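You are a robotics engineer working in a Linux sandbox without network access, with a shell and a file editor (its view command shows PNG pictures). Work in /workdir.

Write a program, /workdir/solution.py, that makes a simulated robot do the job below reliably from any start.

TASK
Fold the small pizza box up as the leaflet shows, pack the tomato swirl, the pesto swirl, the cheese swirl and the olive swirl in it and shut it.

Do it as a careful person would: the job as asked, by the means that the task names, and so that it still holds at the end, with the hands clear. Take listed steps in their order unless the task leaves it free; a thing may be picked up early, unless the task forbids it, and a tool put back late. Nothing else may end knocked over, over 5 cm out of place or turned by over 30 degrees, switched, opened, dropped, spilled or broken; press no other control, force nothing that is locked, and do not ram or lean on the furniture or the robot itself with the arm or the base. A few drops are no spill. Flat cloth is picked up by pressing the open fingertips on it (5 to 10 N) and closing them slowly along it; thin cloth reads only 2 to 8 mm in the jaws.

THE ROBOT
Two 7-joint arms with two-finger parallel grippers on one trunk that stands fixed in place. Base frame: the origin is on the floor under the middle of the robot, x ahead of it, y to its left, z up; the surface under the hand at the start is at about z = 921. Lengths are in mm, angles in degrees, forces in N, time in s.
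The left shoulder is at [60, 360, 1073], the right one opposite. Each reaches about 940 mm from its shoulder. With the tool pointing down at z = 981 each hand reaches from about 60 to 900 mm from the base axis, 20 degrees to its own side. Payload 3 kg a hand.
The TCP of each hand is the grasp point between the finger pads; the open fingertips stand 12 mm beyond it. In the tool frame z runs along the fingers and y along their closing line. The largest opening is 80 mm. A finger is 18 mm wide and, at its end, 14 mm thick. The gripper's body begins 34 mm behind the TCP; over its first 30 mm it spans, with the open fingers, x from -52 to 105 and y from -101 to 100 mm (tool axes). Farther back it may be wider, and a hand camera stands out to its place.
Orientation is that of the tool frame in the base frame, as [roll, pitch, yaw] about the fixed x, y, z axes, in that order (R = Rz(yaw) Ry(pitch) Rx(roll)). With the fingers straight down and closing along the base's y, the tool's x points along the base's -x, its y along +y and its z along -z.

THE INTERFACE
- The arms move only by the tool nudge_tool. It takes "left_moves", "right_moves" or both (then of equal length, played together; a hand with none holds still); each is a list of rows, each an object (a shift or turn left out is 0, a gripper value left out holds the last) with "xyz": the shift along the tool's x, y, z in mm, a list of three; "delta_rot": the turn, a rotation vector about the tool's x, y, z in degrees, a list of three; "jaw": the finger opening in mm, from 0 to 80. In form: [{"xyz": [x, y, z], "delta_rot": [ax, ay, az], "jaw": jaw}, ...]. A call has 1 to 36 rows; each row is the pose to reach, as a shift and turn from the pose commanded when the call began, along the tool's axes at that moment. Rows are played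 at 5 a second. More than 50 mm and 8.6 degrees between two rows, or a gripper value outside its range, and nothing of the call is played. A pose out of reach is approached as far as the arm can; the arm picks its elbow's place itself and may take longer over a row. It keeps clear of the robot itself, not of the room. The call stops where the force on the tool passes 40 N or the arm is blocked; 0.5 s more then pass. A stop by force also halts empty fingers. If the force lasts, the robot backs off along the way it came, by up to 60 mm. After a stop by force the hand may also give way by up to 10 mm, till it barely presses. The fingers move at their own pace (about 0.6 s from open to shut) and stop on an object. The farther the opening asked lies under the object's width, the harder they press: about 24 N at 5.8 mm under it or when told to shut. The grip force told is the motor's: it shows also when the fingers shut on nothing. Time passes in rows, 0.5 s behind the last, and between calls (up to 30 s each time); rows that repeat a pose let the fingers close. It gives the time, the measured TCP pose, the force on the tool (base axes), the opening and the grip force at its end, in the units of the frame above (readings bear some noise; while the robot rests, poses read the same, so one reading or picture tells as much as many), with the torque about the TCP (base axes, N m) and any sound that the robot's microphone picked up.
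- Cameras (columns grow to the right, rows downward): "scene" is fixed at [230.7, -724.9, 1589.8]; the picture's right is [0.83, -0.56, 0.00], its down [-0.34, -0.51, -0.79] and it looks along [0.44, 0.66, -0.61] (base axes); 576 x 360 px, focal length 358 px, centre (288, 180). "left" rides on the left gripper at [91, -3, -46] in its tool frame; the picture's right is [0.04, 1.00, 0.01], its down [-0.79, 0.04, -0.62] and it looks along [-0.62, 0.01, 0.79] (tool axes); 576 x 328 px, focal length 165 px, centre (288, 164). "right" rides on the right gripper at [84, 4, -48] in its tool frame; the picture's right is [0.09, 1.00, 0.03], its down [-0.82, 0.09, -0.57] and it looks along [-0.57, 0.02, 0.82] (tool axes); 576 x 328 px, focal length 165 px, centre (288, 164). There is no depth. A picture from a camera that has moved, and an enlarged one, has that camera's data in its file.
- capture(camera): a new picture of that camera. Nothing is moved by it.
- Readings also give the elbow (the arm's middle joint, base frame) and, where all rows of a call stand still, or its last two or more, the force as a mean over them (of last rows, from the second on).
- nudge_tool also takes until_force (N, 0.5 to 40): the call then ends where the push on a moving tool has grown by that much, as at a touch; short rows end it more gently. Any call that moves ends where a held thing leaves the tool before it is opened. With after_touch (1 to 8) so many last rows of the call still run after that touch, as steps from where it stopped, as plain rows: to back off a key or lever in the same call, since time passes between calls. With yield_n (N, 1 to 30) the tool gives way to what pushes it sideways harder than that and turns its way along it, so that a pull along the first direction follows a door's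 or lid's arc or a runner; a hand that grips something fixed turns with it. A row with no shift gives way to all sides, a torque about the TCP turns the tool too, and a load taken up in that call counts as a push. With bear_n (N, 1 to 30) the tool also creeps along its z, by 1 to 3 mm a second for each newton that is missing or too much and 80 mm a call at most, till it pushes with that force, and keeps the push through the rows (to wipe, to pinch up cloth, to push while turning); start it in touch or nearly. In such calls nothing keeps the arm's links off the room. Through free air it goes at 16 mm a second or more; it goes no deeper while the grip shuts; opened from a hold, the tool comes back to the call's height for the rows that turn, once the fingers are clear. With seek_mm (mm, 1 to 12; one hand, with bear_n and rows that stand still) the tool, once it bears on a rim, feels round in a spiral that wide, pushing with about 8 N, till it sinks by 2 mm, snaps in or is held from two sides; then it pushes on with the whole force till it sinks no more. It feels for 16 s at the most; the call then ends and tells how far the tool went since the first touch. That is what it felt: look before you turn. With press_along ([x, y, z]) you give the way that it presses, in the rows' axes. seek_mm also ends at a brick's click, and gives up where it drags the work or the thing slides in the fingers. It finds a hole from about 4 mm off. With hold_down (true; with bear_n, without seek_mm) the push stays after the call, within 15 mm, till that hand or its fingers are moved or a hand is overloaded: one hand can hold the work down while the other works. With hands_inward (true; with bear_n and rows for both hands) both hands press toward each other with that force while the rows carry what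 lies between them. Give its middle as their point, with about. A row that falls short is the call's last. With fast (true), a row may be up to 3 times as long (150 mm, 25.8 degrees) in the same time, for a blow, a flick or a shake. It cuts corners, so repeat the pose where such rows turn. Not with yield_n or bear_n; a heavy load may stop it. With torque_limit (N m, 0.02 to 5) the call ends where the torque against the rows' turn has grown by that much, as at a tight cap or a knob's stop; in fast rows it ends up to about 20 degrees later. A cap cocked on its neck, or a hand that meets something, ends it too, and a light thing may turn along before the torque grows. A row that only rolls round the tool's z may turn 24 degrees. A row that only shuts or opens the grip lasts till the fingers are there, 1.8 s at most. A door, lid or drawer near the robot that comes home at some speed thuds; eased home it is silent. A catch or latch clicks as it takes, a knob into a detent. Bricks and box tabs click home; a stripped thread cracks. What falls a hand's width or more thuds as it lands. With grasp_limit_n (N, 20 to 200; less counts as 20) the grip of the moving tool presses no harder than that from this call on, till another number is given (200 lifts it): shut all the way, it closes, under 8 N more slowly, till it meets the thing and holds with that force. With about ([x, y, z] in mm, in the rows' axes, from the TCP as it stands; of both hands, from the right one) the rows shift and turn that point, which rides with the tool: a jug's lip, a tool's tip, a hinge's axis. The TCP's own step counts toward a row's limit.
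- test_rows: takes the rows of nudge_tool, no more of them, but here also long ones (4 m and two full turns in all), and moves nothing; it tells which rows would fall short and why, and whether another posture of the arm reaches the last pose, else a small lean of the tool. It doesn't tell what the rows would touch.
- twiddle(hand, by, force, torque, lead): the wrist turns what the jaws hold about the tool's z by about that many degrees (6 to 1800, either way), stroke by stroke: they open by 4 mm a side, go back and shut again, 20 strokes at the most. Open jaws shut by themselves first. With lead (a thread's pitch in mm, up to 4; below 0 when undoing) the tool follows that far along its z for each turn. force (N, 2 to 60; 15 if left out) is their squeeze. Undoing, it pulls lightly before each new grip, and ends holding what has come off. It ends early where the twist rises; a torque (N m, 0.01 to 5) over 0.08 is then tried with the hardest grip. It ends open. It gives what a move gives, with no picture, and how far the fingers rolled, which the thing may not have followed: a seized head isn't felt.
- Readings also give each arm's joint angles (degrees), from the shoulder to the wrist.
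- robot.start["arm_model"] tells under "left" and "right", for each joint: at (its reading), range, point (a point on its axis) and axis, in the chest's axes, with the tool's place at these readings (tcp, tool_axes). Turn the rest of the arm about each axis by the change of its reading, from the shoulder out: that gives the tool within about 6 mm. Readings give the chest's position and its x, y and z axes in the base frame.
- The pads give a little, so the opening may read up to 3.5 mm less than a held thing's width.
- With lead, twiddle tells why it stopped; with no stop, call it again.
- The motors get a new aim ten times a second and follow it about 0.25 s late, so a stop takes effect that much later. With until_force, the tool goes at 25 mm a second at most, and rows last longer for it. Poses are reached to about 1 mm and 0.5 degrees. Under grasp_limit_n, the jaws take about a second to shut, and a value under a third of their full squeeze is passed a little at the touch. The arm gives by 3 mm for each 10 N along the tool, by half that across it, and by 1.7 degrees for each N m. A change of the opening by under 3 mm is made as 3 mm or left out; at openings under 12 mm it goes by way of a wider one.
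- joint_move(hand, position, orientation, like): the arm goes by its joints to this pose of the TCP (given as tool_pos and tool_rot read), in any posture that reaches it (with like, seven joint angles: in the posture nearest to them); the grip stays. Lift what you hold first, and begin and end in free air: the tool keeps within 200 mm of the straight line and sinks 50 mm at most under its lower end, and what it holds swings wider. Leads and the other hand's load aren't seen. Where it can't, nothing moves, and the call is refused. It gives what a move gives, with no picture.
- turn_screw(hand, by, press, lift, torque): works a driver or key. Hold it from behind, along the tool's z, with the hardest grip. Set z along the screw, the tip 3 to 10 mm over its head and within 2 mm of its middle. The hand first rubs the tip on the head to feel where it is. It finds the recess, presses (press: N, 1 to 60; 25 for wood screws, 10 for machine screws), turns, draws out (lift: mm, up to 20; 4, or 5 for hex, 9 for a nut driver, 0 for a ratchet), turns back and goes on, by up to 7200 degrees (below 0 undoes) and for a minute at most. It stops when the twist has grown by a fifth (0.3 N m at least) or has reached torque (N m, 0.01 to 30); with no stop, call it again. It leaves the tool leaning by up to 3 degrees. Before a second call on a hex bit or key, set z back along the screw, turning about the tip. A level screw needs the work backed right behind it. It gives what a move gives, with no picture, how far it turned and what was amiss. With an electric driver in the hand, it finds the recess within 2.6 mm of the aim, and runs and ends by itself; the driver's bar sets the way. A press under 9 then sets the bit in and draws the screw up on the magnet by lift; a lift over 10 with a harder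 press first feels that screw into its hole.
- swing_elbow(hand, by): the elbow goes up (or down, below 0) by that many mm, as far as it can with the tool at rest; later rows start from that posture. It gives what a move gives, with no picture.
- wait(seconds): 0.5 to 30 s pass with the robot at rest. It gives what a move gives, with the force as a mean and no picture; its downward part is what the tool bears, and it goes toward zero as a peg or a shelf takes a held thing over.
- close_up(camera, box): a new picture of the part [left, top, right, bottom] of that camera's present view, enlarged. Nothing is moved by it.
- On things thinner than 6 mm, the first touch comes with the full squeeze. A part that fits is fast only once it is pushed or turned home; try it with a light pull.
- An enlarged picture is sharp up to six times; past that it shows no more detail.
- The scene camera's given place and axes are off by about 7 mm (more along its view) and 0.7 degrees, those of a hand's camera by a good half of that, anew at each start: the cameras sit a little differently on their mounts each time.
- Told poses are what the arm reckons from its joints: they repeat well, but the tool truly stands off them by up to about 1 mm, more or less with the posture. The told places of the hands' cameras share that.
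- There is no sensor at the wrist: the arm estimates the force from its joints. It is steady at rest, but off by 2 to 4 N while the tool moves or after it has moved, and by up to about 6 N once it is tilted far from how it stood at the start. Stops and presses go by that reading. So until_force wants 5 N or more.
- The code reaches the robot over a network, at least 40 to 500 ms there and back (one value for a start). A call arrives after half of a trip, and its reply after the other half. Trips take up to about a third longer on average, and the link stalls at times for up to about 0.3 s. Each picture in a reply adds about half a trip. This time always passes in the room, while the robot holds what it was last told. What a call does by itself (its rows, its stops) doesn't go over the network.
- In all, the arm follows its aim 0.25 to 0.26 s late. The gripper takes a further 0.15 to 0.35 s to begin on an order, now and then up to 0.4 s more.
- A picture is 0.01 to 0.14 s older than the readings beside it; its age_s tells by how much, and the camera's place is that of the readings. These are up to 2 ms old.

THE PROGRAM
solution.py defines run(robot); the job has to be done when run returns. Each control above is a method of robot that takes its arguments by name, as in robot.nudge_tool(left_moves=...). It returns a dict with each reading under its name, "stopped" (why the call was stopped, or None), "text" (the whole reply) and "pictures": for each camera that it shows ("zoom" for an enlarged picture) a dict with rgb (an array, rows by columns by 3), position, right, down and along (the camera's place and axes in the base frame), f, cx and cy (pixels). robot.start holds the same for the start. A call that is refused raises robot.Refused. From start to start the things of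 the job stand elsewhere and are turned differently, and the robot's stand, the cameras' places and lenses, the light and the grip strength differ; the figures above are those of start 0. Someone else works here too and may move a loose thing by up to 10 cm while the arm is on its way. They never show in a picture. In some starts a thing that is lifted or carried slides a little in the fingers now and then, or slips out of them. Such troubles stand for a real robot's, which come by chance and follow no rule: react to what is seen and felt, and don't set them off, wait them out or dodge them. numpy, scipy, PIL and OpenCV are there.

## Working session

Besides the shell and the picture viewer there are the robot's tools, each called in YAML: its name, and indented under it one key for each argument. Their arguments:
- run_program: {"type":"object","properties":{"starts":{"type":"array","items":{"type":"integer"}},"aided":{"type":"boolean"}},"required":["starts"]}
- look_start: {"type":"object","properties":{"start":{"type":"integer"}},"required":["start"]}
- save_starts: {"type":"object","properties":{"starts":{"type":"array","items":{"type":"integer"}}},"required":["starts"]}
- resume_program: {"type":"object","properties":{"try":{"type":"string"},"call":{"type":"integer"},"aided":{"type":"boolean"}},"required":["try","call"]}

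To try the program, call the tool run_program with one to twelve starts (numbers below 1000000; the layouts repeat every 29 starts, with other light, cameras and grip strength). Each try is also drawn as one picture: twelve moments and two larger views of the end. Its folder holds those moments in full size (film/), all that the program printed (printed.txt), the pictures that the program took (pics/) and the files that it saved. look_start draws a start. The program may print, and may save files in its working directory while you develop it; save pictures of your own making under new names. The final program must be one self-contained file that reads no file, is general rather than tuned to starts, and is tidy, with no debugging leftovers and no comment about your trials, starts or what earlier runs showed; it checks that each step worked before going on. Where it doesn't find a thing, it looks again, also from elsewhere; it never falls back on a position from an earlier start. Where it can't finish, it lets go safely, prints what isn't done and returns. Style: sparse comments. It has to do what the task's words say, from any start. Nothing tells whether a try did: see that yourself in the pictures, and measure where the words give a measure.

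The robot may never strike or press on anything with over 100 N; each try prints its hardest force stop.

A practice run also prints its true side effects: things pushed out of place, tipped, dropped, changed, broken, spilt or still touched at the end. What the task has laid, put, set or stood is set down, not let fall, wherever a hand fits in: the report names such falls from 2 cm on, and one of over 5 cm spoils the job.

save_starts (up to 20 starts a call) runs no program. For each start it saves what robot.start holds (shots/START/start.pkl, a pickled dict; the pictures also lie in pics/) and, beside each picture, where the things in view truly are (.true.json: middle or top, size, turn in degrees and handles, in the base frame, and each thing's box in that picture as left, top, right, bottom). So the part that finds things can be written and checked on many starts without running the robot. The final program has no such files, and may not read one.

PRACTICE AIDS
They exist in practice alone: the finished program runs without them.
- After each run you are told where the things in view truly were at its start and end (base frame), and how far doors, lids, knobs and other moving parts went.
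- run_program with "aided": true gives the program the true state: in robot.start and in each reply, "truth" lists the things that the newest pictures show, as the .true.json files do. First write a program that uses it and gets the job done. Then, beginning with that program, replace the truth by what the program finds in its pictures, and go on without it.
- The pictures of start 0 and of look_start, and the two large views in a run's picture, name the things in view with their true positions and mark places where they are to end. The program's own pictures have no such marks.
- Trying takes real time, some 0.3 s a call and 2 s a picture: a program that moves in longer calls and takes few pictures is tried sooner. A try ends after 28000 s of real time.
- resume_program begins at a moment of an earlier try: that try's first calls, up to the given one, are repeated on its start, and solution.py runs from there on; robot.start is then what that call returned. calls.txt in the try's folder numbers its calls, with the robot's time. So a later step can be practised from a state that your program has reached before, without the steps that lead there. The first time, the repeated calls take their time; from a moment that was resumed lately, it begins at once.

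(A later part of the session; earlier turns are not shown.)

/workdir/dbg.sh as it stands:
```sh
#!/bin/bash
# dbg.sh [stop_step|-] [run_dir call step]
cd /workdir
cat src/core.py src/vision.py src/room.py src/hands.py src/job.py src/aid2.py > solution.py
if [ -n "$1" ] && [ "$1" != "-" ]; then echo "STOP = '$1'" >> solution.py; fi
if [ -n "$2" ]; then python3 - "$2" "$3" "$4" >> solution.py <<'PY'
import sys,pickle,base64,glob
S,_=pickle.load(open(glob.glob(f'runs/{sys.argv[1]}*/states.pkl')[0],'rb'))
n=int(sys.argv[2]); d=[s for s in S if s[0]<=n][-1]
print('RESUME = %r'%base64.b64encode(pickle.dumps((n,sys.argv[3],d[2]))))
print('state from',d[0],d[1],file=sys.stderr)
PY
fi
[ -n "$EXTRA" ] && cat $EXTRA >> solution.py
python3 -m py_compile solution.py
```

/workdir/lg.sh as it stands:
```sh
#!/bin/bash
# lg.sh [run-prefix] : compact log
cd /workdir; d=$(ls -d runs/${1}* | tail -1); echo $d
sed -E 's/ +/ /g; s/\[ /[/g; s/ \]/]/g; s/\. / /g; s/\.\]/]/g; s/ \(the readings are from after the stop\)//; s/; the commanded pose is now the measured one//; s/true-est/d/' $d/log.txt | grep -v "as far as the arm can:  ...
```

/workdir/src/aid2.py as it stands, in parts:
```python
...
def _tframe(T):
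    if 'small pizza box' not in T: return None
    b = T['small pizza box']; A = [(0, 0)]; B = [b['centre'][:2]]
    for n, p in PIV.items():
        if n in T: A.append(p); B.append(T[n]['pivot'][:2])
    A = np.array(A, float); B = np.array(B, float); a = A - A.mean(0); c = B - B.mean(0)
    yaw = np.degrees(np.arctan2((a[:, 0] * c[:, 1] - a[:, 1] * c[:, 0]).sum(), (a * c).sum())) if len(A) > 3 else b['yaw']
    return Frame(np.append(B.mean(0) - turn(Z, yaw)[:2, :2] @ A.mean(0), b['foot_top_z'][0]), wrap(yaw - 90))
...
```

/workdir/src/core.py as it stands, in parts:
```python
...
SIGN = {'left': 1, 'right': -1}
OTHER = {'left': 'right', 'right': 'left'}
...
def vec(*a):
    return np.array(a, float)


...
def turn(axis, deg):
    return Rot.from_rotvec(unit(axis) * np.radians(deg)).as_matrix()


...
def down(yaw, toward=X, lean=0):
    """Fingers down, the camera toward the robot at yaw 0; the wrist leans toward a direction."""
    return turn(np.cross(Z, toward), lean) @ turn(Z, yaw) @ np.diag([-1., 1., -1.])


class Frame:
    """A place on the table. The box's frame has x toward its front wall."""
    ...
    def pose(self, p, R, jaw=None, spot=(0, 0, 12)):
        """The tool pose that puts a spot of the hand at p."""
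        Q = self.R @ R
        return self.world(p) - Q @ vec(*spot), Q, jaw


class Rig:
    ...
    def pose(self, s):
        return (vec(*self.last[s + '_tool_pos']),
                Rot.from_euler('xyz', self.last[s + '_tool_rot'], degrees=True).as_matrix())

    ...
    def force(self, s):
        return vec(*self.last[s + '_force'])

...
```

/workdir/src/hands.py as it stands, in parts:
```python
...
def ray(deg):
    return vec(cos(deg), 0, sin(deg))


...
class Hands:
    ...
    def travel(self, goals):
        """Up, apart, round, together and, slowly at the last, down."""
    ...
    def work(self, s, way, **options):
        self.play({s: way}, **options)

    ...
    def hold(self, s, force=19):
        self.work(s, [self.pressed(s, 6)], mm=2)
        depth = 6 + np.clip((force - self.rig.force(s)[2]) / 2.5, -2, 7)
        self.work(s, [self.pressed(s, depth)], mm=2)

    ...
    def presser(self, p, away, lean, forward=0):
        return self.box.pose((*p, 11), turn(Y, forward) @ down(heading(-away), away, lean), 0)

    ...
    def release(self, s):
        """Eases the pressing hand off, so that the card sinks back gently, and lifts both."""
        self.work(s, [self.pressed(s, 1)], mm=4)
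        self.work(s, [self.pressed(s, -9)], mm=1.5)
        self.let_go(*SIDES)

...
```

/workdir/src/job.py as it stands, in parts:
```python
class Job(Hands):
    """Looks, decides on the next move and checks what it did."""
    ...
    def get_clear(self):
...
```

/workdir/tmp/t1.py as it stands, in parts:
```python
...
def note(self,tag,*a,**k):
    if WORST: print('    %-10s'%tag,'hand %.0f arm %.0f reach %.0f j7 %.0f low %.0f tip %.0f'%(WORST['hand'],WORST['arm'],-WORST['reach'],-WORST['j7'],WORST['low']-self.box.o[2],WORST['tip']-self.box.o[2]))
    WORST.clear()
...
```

```bash
cd /workdir && cat > tmp/x7.py <<'E'

def run(robot):
    self = Job(robot); g = self.rig; t = 'left'; u, hinge, length, raised = 0, 86.5, 51, 0
    s, k = OTHER[t], -SIGN[t]
    edge = vec(2 * hinge, 0, 0) + length * ray(raised)
    for name, B, L, skew in (('A', 6, (4.2, 12, 36), 0), ('C', 6, (4.2, 4.2, 4.2), 1 / 3), ('D', 6, (4.2, 30, 50), 0), ('F', 8, (4.2, 12, 36), 1 / 3), ('B', 6, (4.2, 4.2, 4.2), 0), ('E', 8, (4.2, 12, 36), 0), ('cur', 6, (4.2, 12, 36), 1 / 3)):
        def at(bite, z, a=0):
            r, _, z = turn(Y, -a) @ (edge + (-bite, 0, z - min(7, edge[2])))
            R = turn(Y, -k * a * skew) @ down(0, Y * k, np.interp(z, [1, 15, 150], L))
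            return self.box.pose((u, k * (r - hinge), z), R, 50, (0, 25 * k, 12))
        self.travel({s: at(-13, 9), t: self.presser((u + 15 * k, -k * (hinge + 10.5)), -Y * k, 14, 11 * k)})
        self.hold(t, 21); out = []
        def rec(): out.append('%.0f/%.1f' % ((g.force(s) @ self.box.R)[1], g.last[s + '_opening'] - 50))
        try:
            self.work(s, [at(-9, 9), at(-7, 4), at(-5, -.7), at(B, -.7), at(B, -.7), at(B, -.7, 4)], mm=3); rec()
            for A in ((6, 9, 12), (15,), (18,), (21,), (24,)): self.work(s, [at(B, -.7, a) for a in A]); rec()
            self.note(name + ' ' + ' '.join(out), look=True)
            self.work(s, [at(B, -.7, a) for a in (20, 15, 9, 6, 3, 1)] + [at(-10, 0, 1)], mm=12)
            self.release(t)
        except Failed: self.note(name + ' FAILED ' + ' '.join(out)); self.get_clear()
        self.robot.capture(camera='scene'); f = _tframe(self.robot.fresh); self.box = Frame((*f.o[:2], self.box.o[2]), f.yaw)
E
EXTRA=tmp/x7.py ./dbg.sh - 087_start2912 94 fold_sides
```

```text
state from 94 tilt
```

resume_program:
  try: "087_start2912"
  call: 94
  aided: true

```text
start 2912: the program ran to its end; ended at 406 s after 113 calls; force stops 0; side effects: none; picture: runs/091_start2912/film.png
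truly, at the start (base frame, mm): small pizza box middle [530.0, -40.0, 927.0], turned -134.0 degrees; tomato swirl middle [616.0, 384.0, 949.0], turned 42.0 degrees; small pizza box inside top [531.0, -42.0, 929.0], turned -134.0 degrees; pesto swirl middle [526.0, 292.0, 949.0], turned -134.0 degrees; cheese swirl middle [594.0, 267.0, 949.0], turned -136.0 degrees; olive swirl middle [532.0, 393.0, 949.0], turned -38.0 degrees; small pizza box left side middle [607.0, 41.0, 927.0], turned to 0.0 degrees (shut 90.0, open 0.0); small pizza box back wall middle [615.0, -121.0, 927.0], turned to -0.0 degrees (shut 90.0, open 0.0); small pizza box right side middle [453.0, -122.0, 927.0], turned to 0.0 degrees (shut 90.0, open 0.0); small pizza box front wall middle [445.0, 40.0, 927.0], turned to -0.0 degrees (shut 90.0, open 0.0); small pizza box left back ear middle [692.0, -40.0, 927.0], turned to 0.0 degrees (shut 90.0, open 0.0); small pizza box wall top middle [424.0, 60.0, 927.0], turned to -0.0 degrees (shut 90.0, open 0.0); small pizza box right back ear middle [537.0, -202.0, 927.0], turned to 0.0 degrees (shut 90.0, open 0.0); small pizza box left front ear middle [522.0, 122.0, 927.0], turned to -0.0 degrees (shut 90.0, open 0.0); small pizza box right front ear middle [367.0, -41.0, 927.0], turned to -0.0 degrees (shut 90.0, open 0.0); small pizza box inner wall middle [403.0, 80.0, 927.0], turned to -0.0 degrees (shut 90.0, open 0.0)
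truly, at the end (base frame, mm): small pizza box middle [489.0, -11.0, 927.0], turned 55.0 degrees; tomato swirl middle [616.0, 384.0, 949.0], turned 42.0 degrees; small pizza box inside top [488.0, -10.0, 929.0], turned 55.0 degrees; pesto swirl middle [526.0, 292.0, 949.0], turned -134.0 degrees; cheese swirl middle [594.0, 267.0, 949.0], turned -136.0 degrees; olive swirl middle [532.0, 393.0, 949.0], turned -38.0 degrees; small pizza box right side middle [553.0, 81.0, 930.0], turned to 6.2 degrees (shut 90.0, open 0.0); small pizza box left side middle [425.0, -103.0, 928.0], turned to 1.2 degrees (shut 90.0, open 0.0); small pizza box right back ear middle [458.0, 147.0, 930.0], turned to 0.5 degrees (shut 90.0, open 0.0); small pizza box left front ear middle [521.0, -170.0, 928.0], turned to 0.7 degrees (shut 90.0, open 0.0); small pizza box left back ear middle [329.0, -36.0, 928.0], turned to 0.9 degrees (shut 90.0, open 0.0); small pizza box right front ear middle [650.0, 13.0, 930.0], turned to 0.1 degrees (shut 90.0, open 0.0); small pizza box back wall middle [393.0, 56.0, 927.0], turned to -0.0 degrees (shut 90.0, open 0.0); small pizza box front wall middle [585.0, -78.0, 928.0], turned to 0.8 degrees (shut 90.0, open 0.0); small pizza box wall top middle [609.0, -95.0, 928.0], turned to -0.1 degrees (shut 90.0, open 0.0); small pizza box inner wall middle [632.0, -111.0, 928.0], turned to 0.0 degrees (shut 90.0, open 0.0)
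truly, parts that move: small pizza box left side turns from 90 (shut) to 0 (open) degrees: 0 at the start, 0 to 6.1 on the way, 1.2 at the end; small pizza box back wall turns from 90 (shut) to 0 (open) degrees: -0 at the start, -0 to 6.9 on the way, -0 at the end; small pizza box right side turns from 90 (shut) to 0 (open) degrees: 0 at the start, 0 to 23.2 on the way, 6.2 at the end; small pizza box front wall turns from 90 (shut) to 0 (open) degrees: -0 at the start, -0 to 1.8 on the way, 0.8 at the end; small pizza box left back ear turns from 90 (shut) to 0 (open) degrees: 0 at the start, 0 to 0.9 on the way, 0.9 at the end; small pizza box wall top turns from 90 (shut) to 0 (open) degrees: -0 at the start, -0.1 to -0 on the way, -0.1 at the end; small pizza box right back ear turns from 90 (shut) to 0 (open) degrees: 0 at the start, 0 to 0.5 on the way, 0.5 at the end; small pizza box left front ear turns from 90 (shut) to 0 (open) degrees: -0 at the start, -0 to 0.8 on the way, 0.7 at the end
```

```bash
cd /workdir && ./lg.sh "" 250| grep -v "elbow\|changed by" | sed -E 's/\| l .*\| d/| d/'
```

```text
runs/091_start2912
106 236 A -7/0.7 -9/0.9 -10/1.1 -1/0.0 -2/0.0 -2/0.0 | d [0.8 2.1 -0.2] -0.1
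122 262 C -6/0.9 -9/1.1 -8/1.1 -9/1.1 -9/1.1 -10/1.1 | d [1.1 9 -0.2] 0.2 tilt 21 front 2 back 6 ls 21 rs 6
138 289 D -9/0.9 -3/0.2 -5/0.4 -5/0.4 -4/0.4 -3/0.2 | d [0.5 8.8 -0.2] -0.0 tilt 23 front 2 back 7 ls 23 rs 4
154 316 F -10/1.5 -11/1.3 -11/1.1 -10/0.9 -6/0.7 -4/0.5 | d [1 9.9 -0.2] 0.3 tilt 23 back 7 ls 23 rs 4
170 343 B -9/1.1 -7/0.9 -8/1.1 -9/1.1 -9/1.1 -8/0.9 | d [0.5 8.8 -0.2] 0.0 tilt 23 front 2 back 7 ls 23 rs 4
186 369 E -11/1.5 -12/1.5 -13/1.5 -11/1.1 -8/0.7 -5/0.5 | d [0.6 10.4 -0.2] 0.1 tilt 23 front 2 back 7 ls 23 rs 4
202 395 cur -6/0.7 -7/0.9 -6/0.7 -8/0.9 -6/0.5 -5/0.5 | d [1 9.5 -0.2] 0.1 tilt 23 front 2 back 7 ls 23 rs 4
```

```bash
cd /workdir && ls && wc -l src/* && cat src/hands.py
```

```text
__pycache__
dbg.sh
lg.sh
mk.sh
pics
runs
shots
solution.py
src
start0
tmp
    23 src/aid.py
   104 src/aid2.py
    55 src/clash.py
   188 src/core.py
    31 src/dev.py
    14 src/e1.py
    31 src/e10.py
    23 src/e11.py
    24 src/e12.py
    18 src/e13.py
    22 src/e14.py
    16 src/e15.py
     6 src/e16.py
    21 src/e17.py
    15 src/e18.py
     7 src/e19.py
    34 src/e2.py
     9 src/e20.py
     7 src/e21.py
    10 src/e22.py
    41 src/e23.py
    14 src/e24.py
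    45 src/e3.py
    22 src/e4.py
    11 src/e5.py
    27 src/e6.py
    25 src/e7.py
    13 src/e8.py
    36 src/e9.py
   271 src/fold.py
   271 src/fold_v1.py
   352 src/hands.py
   440 src/job.py
   109 src/room.py
   265 src/vision.py
  2600 total


TOE = (-9, 0, 12)
STAGGER = 35  # Hands that face each other stand this far to either side, clear of the forearms.


def ray(deg):
    return vec(cos(deg), 0, sin(deg))


def lid_point(a, reach, off=CARD / 2):
    """A point of the lid when it has swung up by a degrees, the back wall first."""
    return (vec(-91.5, 0, CARD / 2) + 51.2 * ray(180 - min(90.5, .93 * a))
            + reach * ray(180 - a) + off * ray(270 - a))


class Hands:
    """The single moves of the folding, in the frame of the box."""

    def __init__(self, robot):
        self.robot = robot
        self.rig = Rig(robot)
        self.box = Frame((0, 0, 921), 0)
        self.angles = dict.fromkeys(CREASES, 0.)
        self.high = 140

    def lifted(self, s, z=None, pose=None):
        p, *rest = pose or self.rig.cmd[s]
        return (p + Z * max(0, self.box.o[2] + (z or self.high) + 12 - p[2]), *rest)

    def travel(self, goals):
        """Up, apart, round, together and, slowly at the last, down."""
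        g = self.rig
        up = {s: self.lifted(s) for s in SIDES}
        over = {**up, **{s: self.lifted(s, pose=goal) for s, goal in goals.items()}}
        middle = np.mean([over[s][0][1] for s in SIDES])

        def apart(poses):
            return {s: (within_reach(s, p + Y * SIGN[s] * max(0, 160 - SIGN[s] * (p[1] - middle))), *rest)
                    for s, (p, *rest) in poses.items()}

        turning = max(norm(rotvec(up[s][1].T @ over[s][1])) for s in SIDES) > 35
        g.fly(up, *[apart(up), apart(over)] * turning, over, {s: self.lifted(s, 75, goals[s]) for s in goals})
        low = {s: [goal] for s, goal in goals.items() if goal[0][2] < self.box.o[2] + 87}
        if low:
            self.play(low, mm=11)

    def play(self, ways, **options):
        if not self.rig.go(ways, **options):
            raise Failed('a hand was stopped')

    def work(self, s, way, **options):
        self.play({s: way}, **options)

    def pressed(self, s, depth):
        """The pose that presses the fingertips on the card; the arm's give makes about 2 N a millimetre."""
        p, R = self.rig.cmd[s]
        low = p[2] + 12 * R[2, 2] - np.abs(R[2, :2]) @ (9, 13.5)
        return p + Z * (self.box.o[2] + CARD - depth - low), R

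    def hold(self, s, force=19):
        self.work(s, [self.pressed(s, 6)], mm=2)
        depth = 6 + np.clip((force - self.rig.force(s)[2]) / 2.5, -2, 7)
        self.work(s, [self.pressed(s, depth)], mm=2)

    def pinch(self, *sides):
        g = self.rig
        self.play({s: [(*g.cmd[s], 0)] * 4 for s in sides})
        if not all(.8 < g.last[s + '_opening'] < 7 for s in sides):
            raise Failed('the card is not between the fingers')

    def let_go(self, *sides, jaw=None):
        g = self.rig
        if jaw:
            g.go({s: [(*g.cmd[s], jaw)] * 3 for s in sides})
        for s in sides:
            g.cmd[s] = g.pose(s)
        g.fly({s: self.lifted(s) for s in sides})

    def presser(self, p, away, lean, forward=0):
        return self.box.pose((*p, 11), turn(Y, forward) @ down(heading(-away), away, lean), 0)

    def wall_grip(self, s, u, lean=15):
        R = turn(X, -SIGN[s]) @ down(90 + 90 * np.sign(u), X * np.sign(u), lean)
        return self.box.pose((u, 87 * SIGN[s], 33), R, np.interp(self.angles[s + ' side'], [65, 86], [70, 28]))

    def slide(self, way, spots):
        """Presses on the flat blank and slides it through a list of places."""
        g, b = self.rig, self.box
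        line = unit((*(spots['left'] - spots['right']), 0)) if len(spots) == 2 else Y @ b.R
        self.travel({s: self.presser(p, line * SIGN[s], 6) for s, p in spots.items()})
        self.play({s: [self.pressed(s, 4)] for s in spots}, mm=2)
        frames = [Frame((x, y, b.o[2]), yaw) for x, y, yaw in way]
        self.play({s: [(f.world(b.local(g.cmd[s][0])), f.R @ b.R.T @ g.cmd[s][1]) for f in frames] for s in spots},
                  mm=9)
        self.note('slid')
        self.box = frames[-1]
        self.let_go(*spots)

    def carry(self, s, goal):
        b = self.box
        self.travel({s: self.wall_grip(s, -50), OTHER[s]: self.aside(OTHER[s], b, goal)})
        self.pinch(s)
        p, R = self.rig.cmd[s]
        self.box = Frame((*goal.o[:2], b.o[2]), goal.yaw)
        self.work(s, [(self.box.world(b.local(p)), goal.R @ b.R.T @ R)], mm=15, deg=3)
        self.let_go(s, jaw=28)

    def aside(self, s, *places):
        y = SIGN[s] * max(SIGN[s] * f.o[1] + 330 for f in places)
        return within_reach(s, vec(places[0].o[0] - 130, y, self.box.o[2] + 230)), down(-45 * SIGN[s]), 80

    def release(self, s):
        """Eases the pressing hand off, so that the card sinks back gently, and lifts both."""
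        self.work(s, [self.pressed(s, 1)], mm=4)
        self.work(s, [self.pressed(s, -9)], mm=1.5)
        self.let_go(*SIDES)

    def tilt(self, t, u, hinge, length, raised):
        """Starts a crease: t pins its flap to the table, a pad of the other hand lifts the opposite flap's edge."""
        s, k = OTHER[t], -SIGN[t]
        edge = vec(2 * hinge, 0, 0) + length * ray(raised)

        def at(bite, z, a=0):
            r, _, z = turn(Y, -a) @ (edge + (-bite, 0, z - min(7, edge[2])))
            lean = np.interp(z, [15, 60, 150], [4.2, 20, 36])
            R = turn(Y, -k * np.interp(z, [1, 15], [0, 18])) @ down(0, Y * k, lean)
            return self.box.pose((u, k * (r - hinge), z), R, 50, (0, 25 * k, 12))

        way = [at(np.interp(a, [20, 45], [6, 8]), -.7, a) for a in (6, 9, *range(12, 53, 4))]
        self.travel({s: at(-13, 9), t: self.presser((u + 15 * k, -k * (hinge + 10.5)), -Y * k, 14, 11 * k)})
        self.hold(t, 21)
        self.work(s, [at(-9, 9), at(-7, 4), at(-5, -1.2), at(4, -1.2), at(6, -2.5), at(6, -2.5), at(6, -.7, 4)], mm=3)
        self.note('bite')
        self.work(s, way)
        self.robot.wait(seconds=3.5)
        self.note('top', look=True)
        self.work(s, way[:4:-1] + [at(-20, 0, 18)])
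        self.release(t)

    def tilt_tray(self, t):
        """Starts the flap's crease: t pins the flap, the other hand swings the tray up about it."""
        s, hinge = OTHER[t], self.box.world((-315.8, 0, CARD / 2))
        self.travel({s: self.wall_grip(s, 25, 25), t: self.presser((-326.3, 0), -X, 14)})
        self.pinch(s)
        self.hold(t, 21)
        p, R = self.rig.cmd[s]
        way = [(hinge + Q @ (p - hinge), Q @ R) for Q in (turn(self.box.R[:, 1], -a) for a in range(0, 49, 3))]
        self.work(s, way)
        self.robot.wait(seconds=3.5)
        self.note('top', look=True)
        self.work(s, way[:6:-1])
        self.work(t, [self.pressed(t, -30)], mm=8)
        self.work(s, way[6::-1], mm=12)
        self.let_go(s, jaw=28)

    def fold_over(self, s, holder, hinge, out, radius, now, over):
        """Pushes a raised flap over with the shut fingers and waits for the crease to set."""
        def at(a, gap=0):
            r = gap + np.interp(a, [4, 45], [max(radius, (radius + 7) * cos(now)), radius])
            p = hinge + turn(np.cross(out, Z), a) @ (out * r - Z * CARD / 2) + Z * CARD / 2
            return self.box.pose(p, down(heading(-out), out, np.interp(a, [0, 90, 155, 178], [4, 20, 20, 0])), 0, TOE)

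        start = max(4, now - 30)
        self.travel({s: at(start, 20), OTHER[s]: holder})
        self.hold(OTHER[s])
        self.work(s, [at(a) for a in np.linspace(start, over, int((over - start) / 7) + 1)], mm=10)
        self.robot.wait(seconds=5)
        self.note('over', over)
        self.work(s, [at(a) for a in np.linspace(over, 55, 8)] + [at(50, 25)])
        self.let_go(*SIDES)

    def push_ear(self, s, end, now, over):
        """One hand holds the far side wall; a finger of the other pushes an ear round toward its own wall."""
        k = SIGN[s]

        def at(a):
            # A low push far out keeps the wall from tipping inward, which would jam the ear on the floor.
            radius, z, lean = (np.interp(a, [70, 100], span) for span in ((51, 36), (14, 31), (10, 0)))
            u = 88.3 + radius * cos(a) + CARD / 2 * sin(a)
            pad = 86.5 - radius * sin(a) + CARD / 2 * cos(a) + np.interp(a, [70, 100], [13.5, 0])
            jaw = 54 if a < 105 else np.interp(a, [105, 130], [106, 88.1]) - pad
            return self.box.pose(((u + 9) * end, k * (pad + jaw / 2), z), down(90 + 90 * end, Y * k, lean), jaw)

        start = min(now - 22, 60)
        self.travel({OTHER[s]: self.wall_grip(OTHER[s], -55 * end, 20), s: at(start)})
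        self.pinch(OTHER[s])
        self.work(s, [at(a) for a in np.linspace(start, over, int((over - start) / 6))])
        self.robot.wait(seconds=5)
        self.note('over', over, self.rig.last[s + '_opening'])
        self.work(s, [(*at(a)[:2], at(a - 14)[2]) for a in np.linspace(over, 68, 14)])
        self.let_go(*SIDES, jaw=54)

    def on_front(self, s, u, z, lean, jaw, y=0):
        """Fingers astride the front wall; y picks a spot of the hand toward the outer finger."""
        R = down(-90 * SIGN[s], X, lean)
        return self.box.pose((u, 14 * SIGN[s], z), R, jaw, (0, np.sign(R[0, 1]) * y, 12))

    def lift_front(self, s):
        """The tray is raised for a moment so that a pad gets a full hold on the far edge."""
        t = OTHER[s]
        self.travel({t: self.wall_grip(t, -58, 22), s: self.on_front(s, 208, 9, 4.2, 50, 25)})
        self.pinch(t)
        p, R = self.rig.cmd[t]
        self.work(t, [(p + Z * 14, R)], mm=5)
        self.work(s, [self.on_front(s, u, z, 12, 50, 25) for u, z in ((206, 6), (204, 4), (192.5, 4))], mm=3)
        self.work(t, [(p, R)], mm=5)
        self.note('bite')
        way = [self.on_front(s, *front_point(a, min(4, a / 3), min(4, a / 3), np.interp(a, [30, 75], [43, 37])),
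                             12, 50, 25) for a in [3, *range(6, 87, 4)]]
        self.work(s, way, mm=10)
        self.robot.wait(seconds=3)
        self.note('lifted', look=True)
        self.work(s, way[:9:-3], mm=20)
        self.let_go(*SIDES, jaw=50)

    def roll_front(self, s):
        """Pushes the front wall upright, rolls the inner wall over the ears and squeezes the two together.

        The other hand bears on both back ears, which keeps the sides upright and so the front ears low.
        """
        g, t = self.rig, OTHER[s]
        now = vec(*[self.angles[name] for name in ('front', 'top', 'inner')]) - (3, 0, 0)
        upright = np.maximum(now + (0, 5, 4), (91, 0, 0))
        level = upright + vec(0, .9, .1) * max(0, 180 - upright.sum())

        def pushing(angles, gap=0):
            way = sum(angles)
            if way < 90:
                p = front_point(*angles, 49) + (gap, -np.interp(way, [45, 90], [9, 17]))
            else:
                p = front_point(*angles, 32) + gap * ray(way - 90)[::2]
            return self.on_front(s, *p, 0, 32, -29.5)

        def on_ears(z, jaw):
            return self.box.pose((-84, 0, z), down(0, -X, 25), jaw)

        if now[1:].sum() < 60:
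            way = [pushing(now, 14), *map(pushing, np.linspace(now, upright, 6)),
                   *map(pushing, np.linspace(upright, level, 9))]
        else:
            way = [self.on_front(s, 95.5 + 38 * cos(a), 38, 25, 50, 25) for a in range(0, 91, 10)]
            way += [self.on_front(s, 95.5, 41, lean, 50, 25) for lean in (20, 15, 10)]
            way += [self.on_front(s, 95.5, 44, 10, jaw, jaw / 2) for jaw in (44, 44, 38, 38, 32, 32)]
        self.travel({t: on_ears(62, 80), s: way[0]})
        self.work(t, [on_ears(48, 80)] + [on_ears(48 - d / 4, 80 - d) for d in (0, 7, 14, 21) for _ in range(3)], mm=2.5)
        self.work(s, way + [self.on_front(s, 95.5, z, 0, 32, 16) for z in range(44, 12, -3)], mm=5, tries=2)
        self.note('down', look=True)
        self.work(s, [self.on_front(s, 94, 14, 0, 0, 11)] + [self.on_front(s, 88.2, 16, 0, 0)] * 5, tries=2)
        self.note('shut', look=True)
        if g.last[s + '_opening'] > 22:
            raise Failed('the inner wall did not go down')
        g.fly({t: self.lifted(t, 75)}, {t: self.aside(t, self.box)})
        self.seat_tabs(s)

    def seat_tabs(self, s):
        """Leaning the pinch inward draws the tabs into their slots; the palm presses them home.

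        Once they are in, the walls no longer spring against the loosened fingers.
        """
        def at(z, lean, jaw):
            return self.on_front(s, 88.2, z, lean, jaw)

        for grip in (0, 8, 0, 8):
            self.work(s, [at(13, 0, grip)] * 6 + [at(3, 0, grip), at(2, -8, grip)] + [at(-3, -8, grip)] * 3,
                      mm=2, deg=2, tries=2)
            self.work(s, [at(10, -8, 15)] * 4, mm=3, tries=2)
            self.work(s, [at(12, 0, 15)] + [at(-4, 0, 15)] * 15, mm=2, deg=3, tries=2)
            self.note('seat', self.rig.last[s + '_gripper_force'], look=True)
            if self.rig.last[s + '_gripper_force'] < .5:
                break
        self.work(s, [at(14, 0, 15)] + [at(14, 0, jaw) for jaw in (24, 40, 64) for _ in range(2)])
        self.let_go(s, jaw=64)

    def lift_lid(self, s):
        """Creases the back wall, lifting by the flap, while the other hand draws the tray within reach."""
        b, t = self.box, OTHER[s]
        grip = self.wall_grip(t, 25, 30)

        def shift(a):
            return -b.R[:, 0] * np.interp(a, [50, 100], [0, 140])

        def at(a, jaw=None):
            flap = np.interp(a, [0, 100], [self.angles['flap'] - 3, 30])
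            p = (vec(-91.5, 30 * SIGN[s], CARD / 2) + np.interp(a, [0, 30], [224.3, 227.3]) * ray(180 - a)
                 + 24 * ray(180 - flap - a))
            return Frame(b.o + shift(a), b.yaw).pose(p, down(-90 * SIGN[s], -X, 88 - flap - a), jaw)

        def swing(angles):
            self.play({s: [at(a) for a in angles], t: [(grip[0] + shift(a), grip[1]) for a in angles]})

        self.travel({t: grip, s: at(0, 36)})
        self.pinch(*SIDES)
        swing(range(0, 101, 4))
        self.robot.wait(seconds=5)
        self.note('lifted', look=True)
        swing([*range(100, 50, -4), 50])
        self.work(s, [at(50, 50)] * 3)

    def on_lid(self, s, p, y=53.5):
        R = down(-90 * SIGN[s], -X, 28)
        return self.box.pose(p + Y * 12 * SIGN[s], R, 80, (0, np.sign(R[0, 1]) * y, 12))

    def lower_lid(self, s):
        """Pushes the lid over from behind, a finger at the back wall, till the wings are in."""
        g, t = self.rig, OTHER[s]
        self.work(t, [(*g.cmd[t], 28)] * 5 + [self.wall_grip(t, 62, 33)], mm=20)
        self.pinch(t)
        self.work(s, [self.lifted(s, 240), self.on_lid(s, (-325, 0, 265)), self.on_lid(s, (-325, 0, 95))], mm=35)
        self.work(s, [self.on_lid(s, lid_point(a, 173) - 14 * ray(118)) for a in range(30, 61, 5)]
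                  + [self.on_lid(s, lid_point(a, np.interp(a, [75, 92, 108, 125], [158, 140, 135, 86])))
                     for a in range(65, 138, 3)], mm=22)
        self.note('over', look=True)
        p, R = g.cmd[t]
        self.work(t, [(p, R, 28)] * 4 + [(p - R[:, 2] * 50, R), self.at_flap((150, 0, 125))], mm=25)
        self.work(s, [self.on_lid(s, lid_point(a, 86)) for a in (144, 152)]
                  + [self.on_lid(s, lid_point(a, 72.5), 40) for a in (156, 160)], mm=10)
        self.note('down', look=True)

    def at_flap(self, p, lean=25):
        return self.box.pose(p, down(180, X, lean), 40, TOE)

    def tuck_flap(self, s):
        t, at = OTHER[s], self.at_flap

        def tuck(a, flap, reach):
            return at(lid_point(a, 173.1, 0) + reach * ray(180 - a - flap) + CARD / 2 * ray(270 - a - flap))

        self.work(t, [at((112, 0, 125)), tuck(160, 35, 37)], mm=25)
        self.work(t, [tuck(160, a, np.interp(a, [45, 120], [36, 24])) for a in range(45, 121, 15)], mm=4)
        self.note('tucked', look=True)
        self.play({s: [self.on_lid(s, lid_point(a, 72.5), 40) for a in range(160, 172)],
                   t: [tuck(a, 120, 24) for a in range(160, 172)]})
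        self.work(t, [at((100, 0, 63)), at((100, 0, 105), 15), at((60, 0, 105), 10)], mm=15)

    def press_lid(self, s):
        self.work(s, [self.at_flap((60, 0, 59), 10)], mm=4)
        self.note('press', look=True)
        self.robot.wait(seconds=6)
        self.let_go(*SIDES)


def front_point(wall, top, inner, reach):
    """(u, z) of a point on the inner wall's outer face, with the three front creases at these angles."""
    way = wall + top + inner
    return (vec(91.5, 0, CARD / 2) + 51 * ray(wall) + 7.1 * ray(wall + top)
            + reach * ray(way) + CARD / 2 * ray(way - 90))[::2]


def within_reach(s, p, most=760):
    d, most = distance(p, SHOULDER[s]), min(most, 88 + np.sqrt(705 ** 2 - (p[2] + 207 - SHOULDER[s][2]) ** 2))
    return p + (p - SHOULDER[s]) * (1, 1, 0) * (np.clip(d, 290, most) / d - 1)
```

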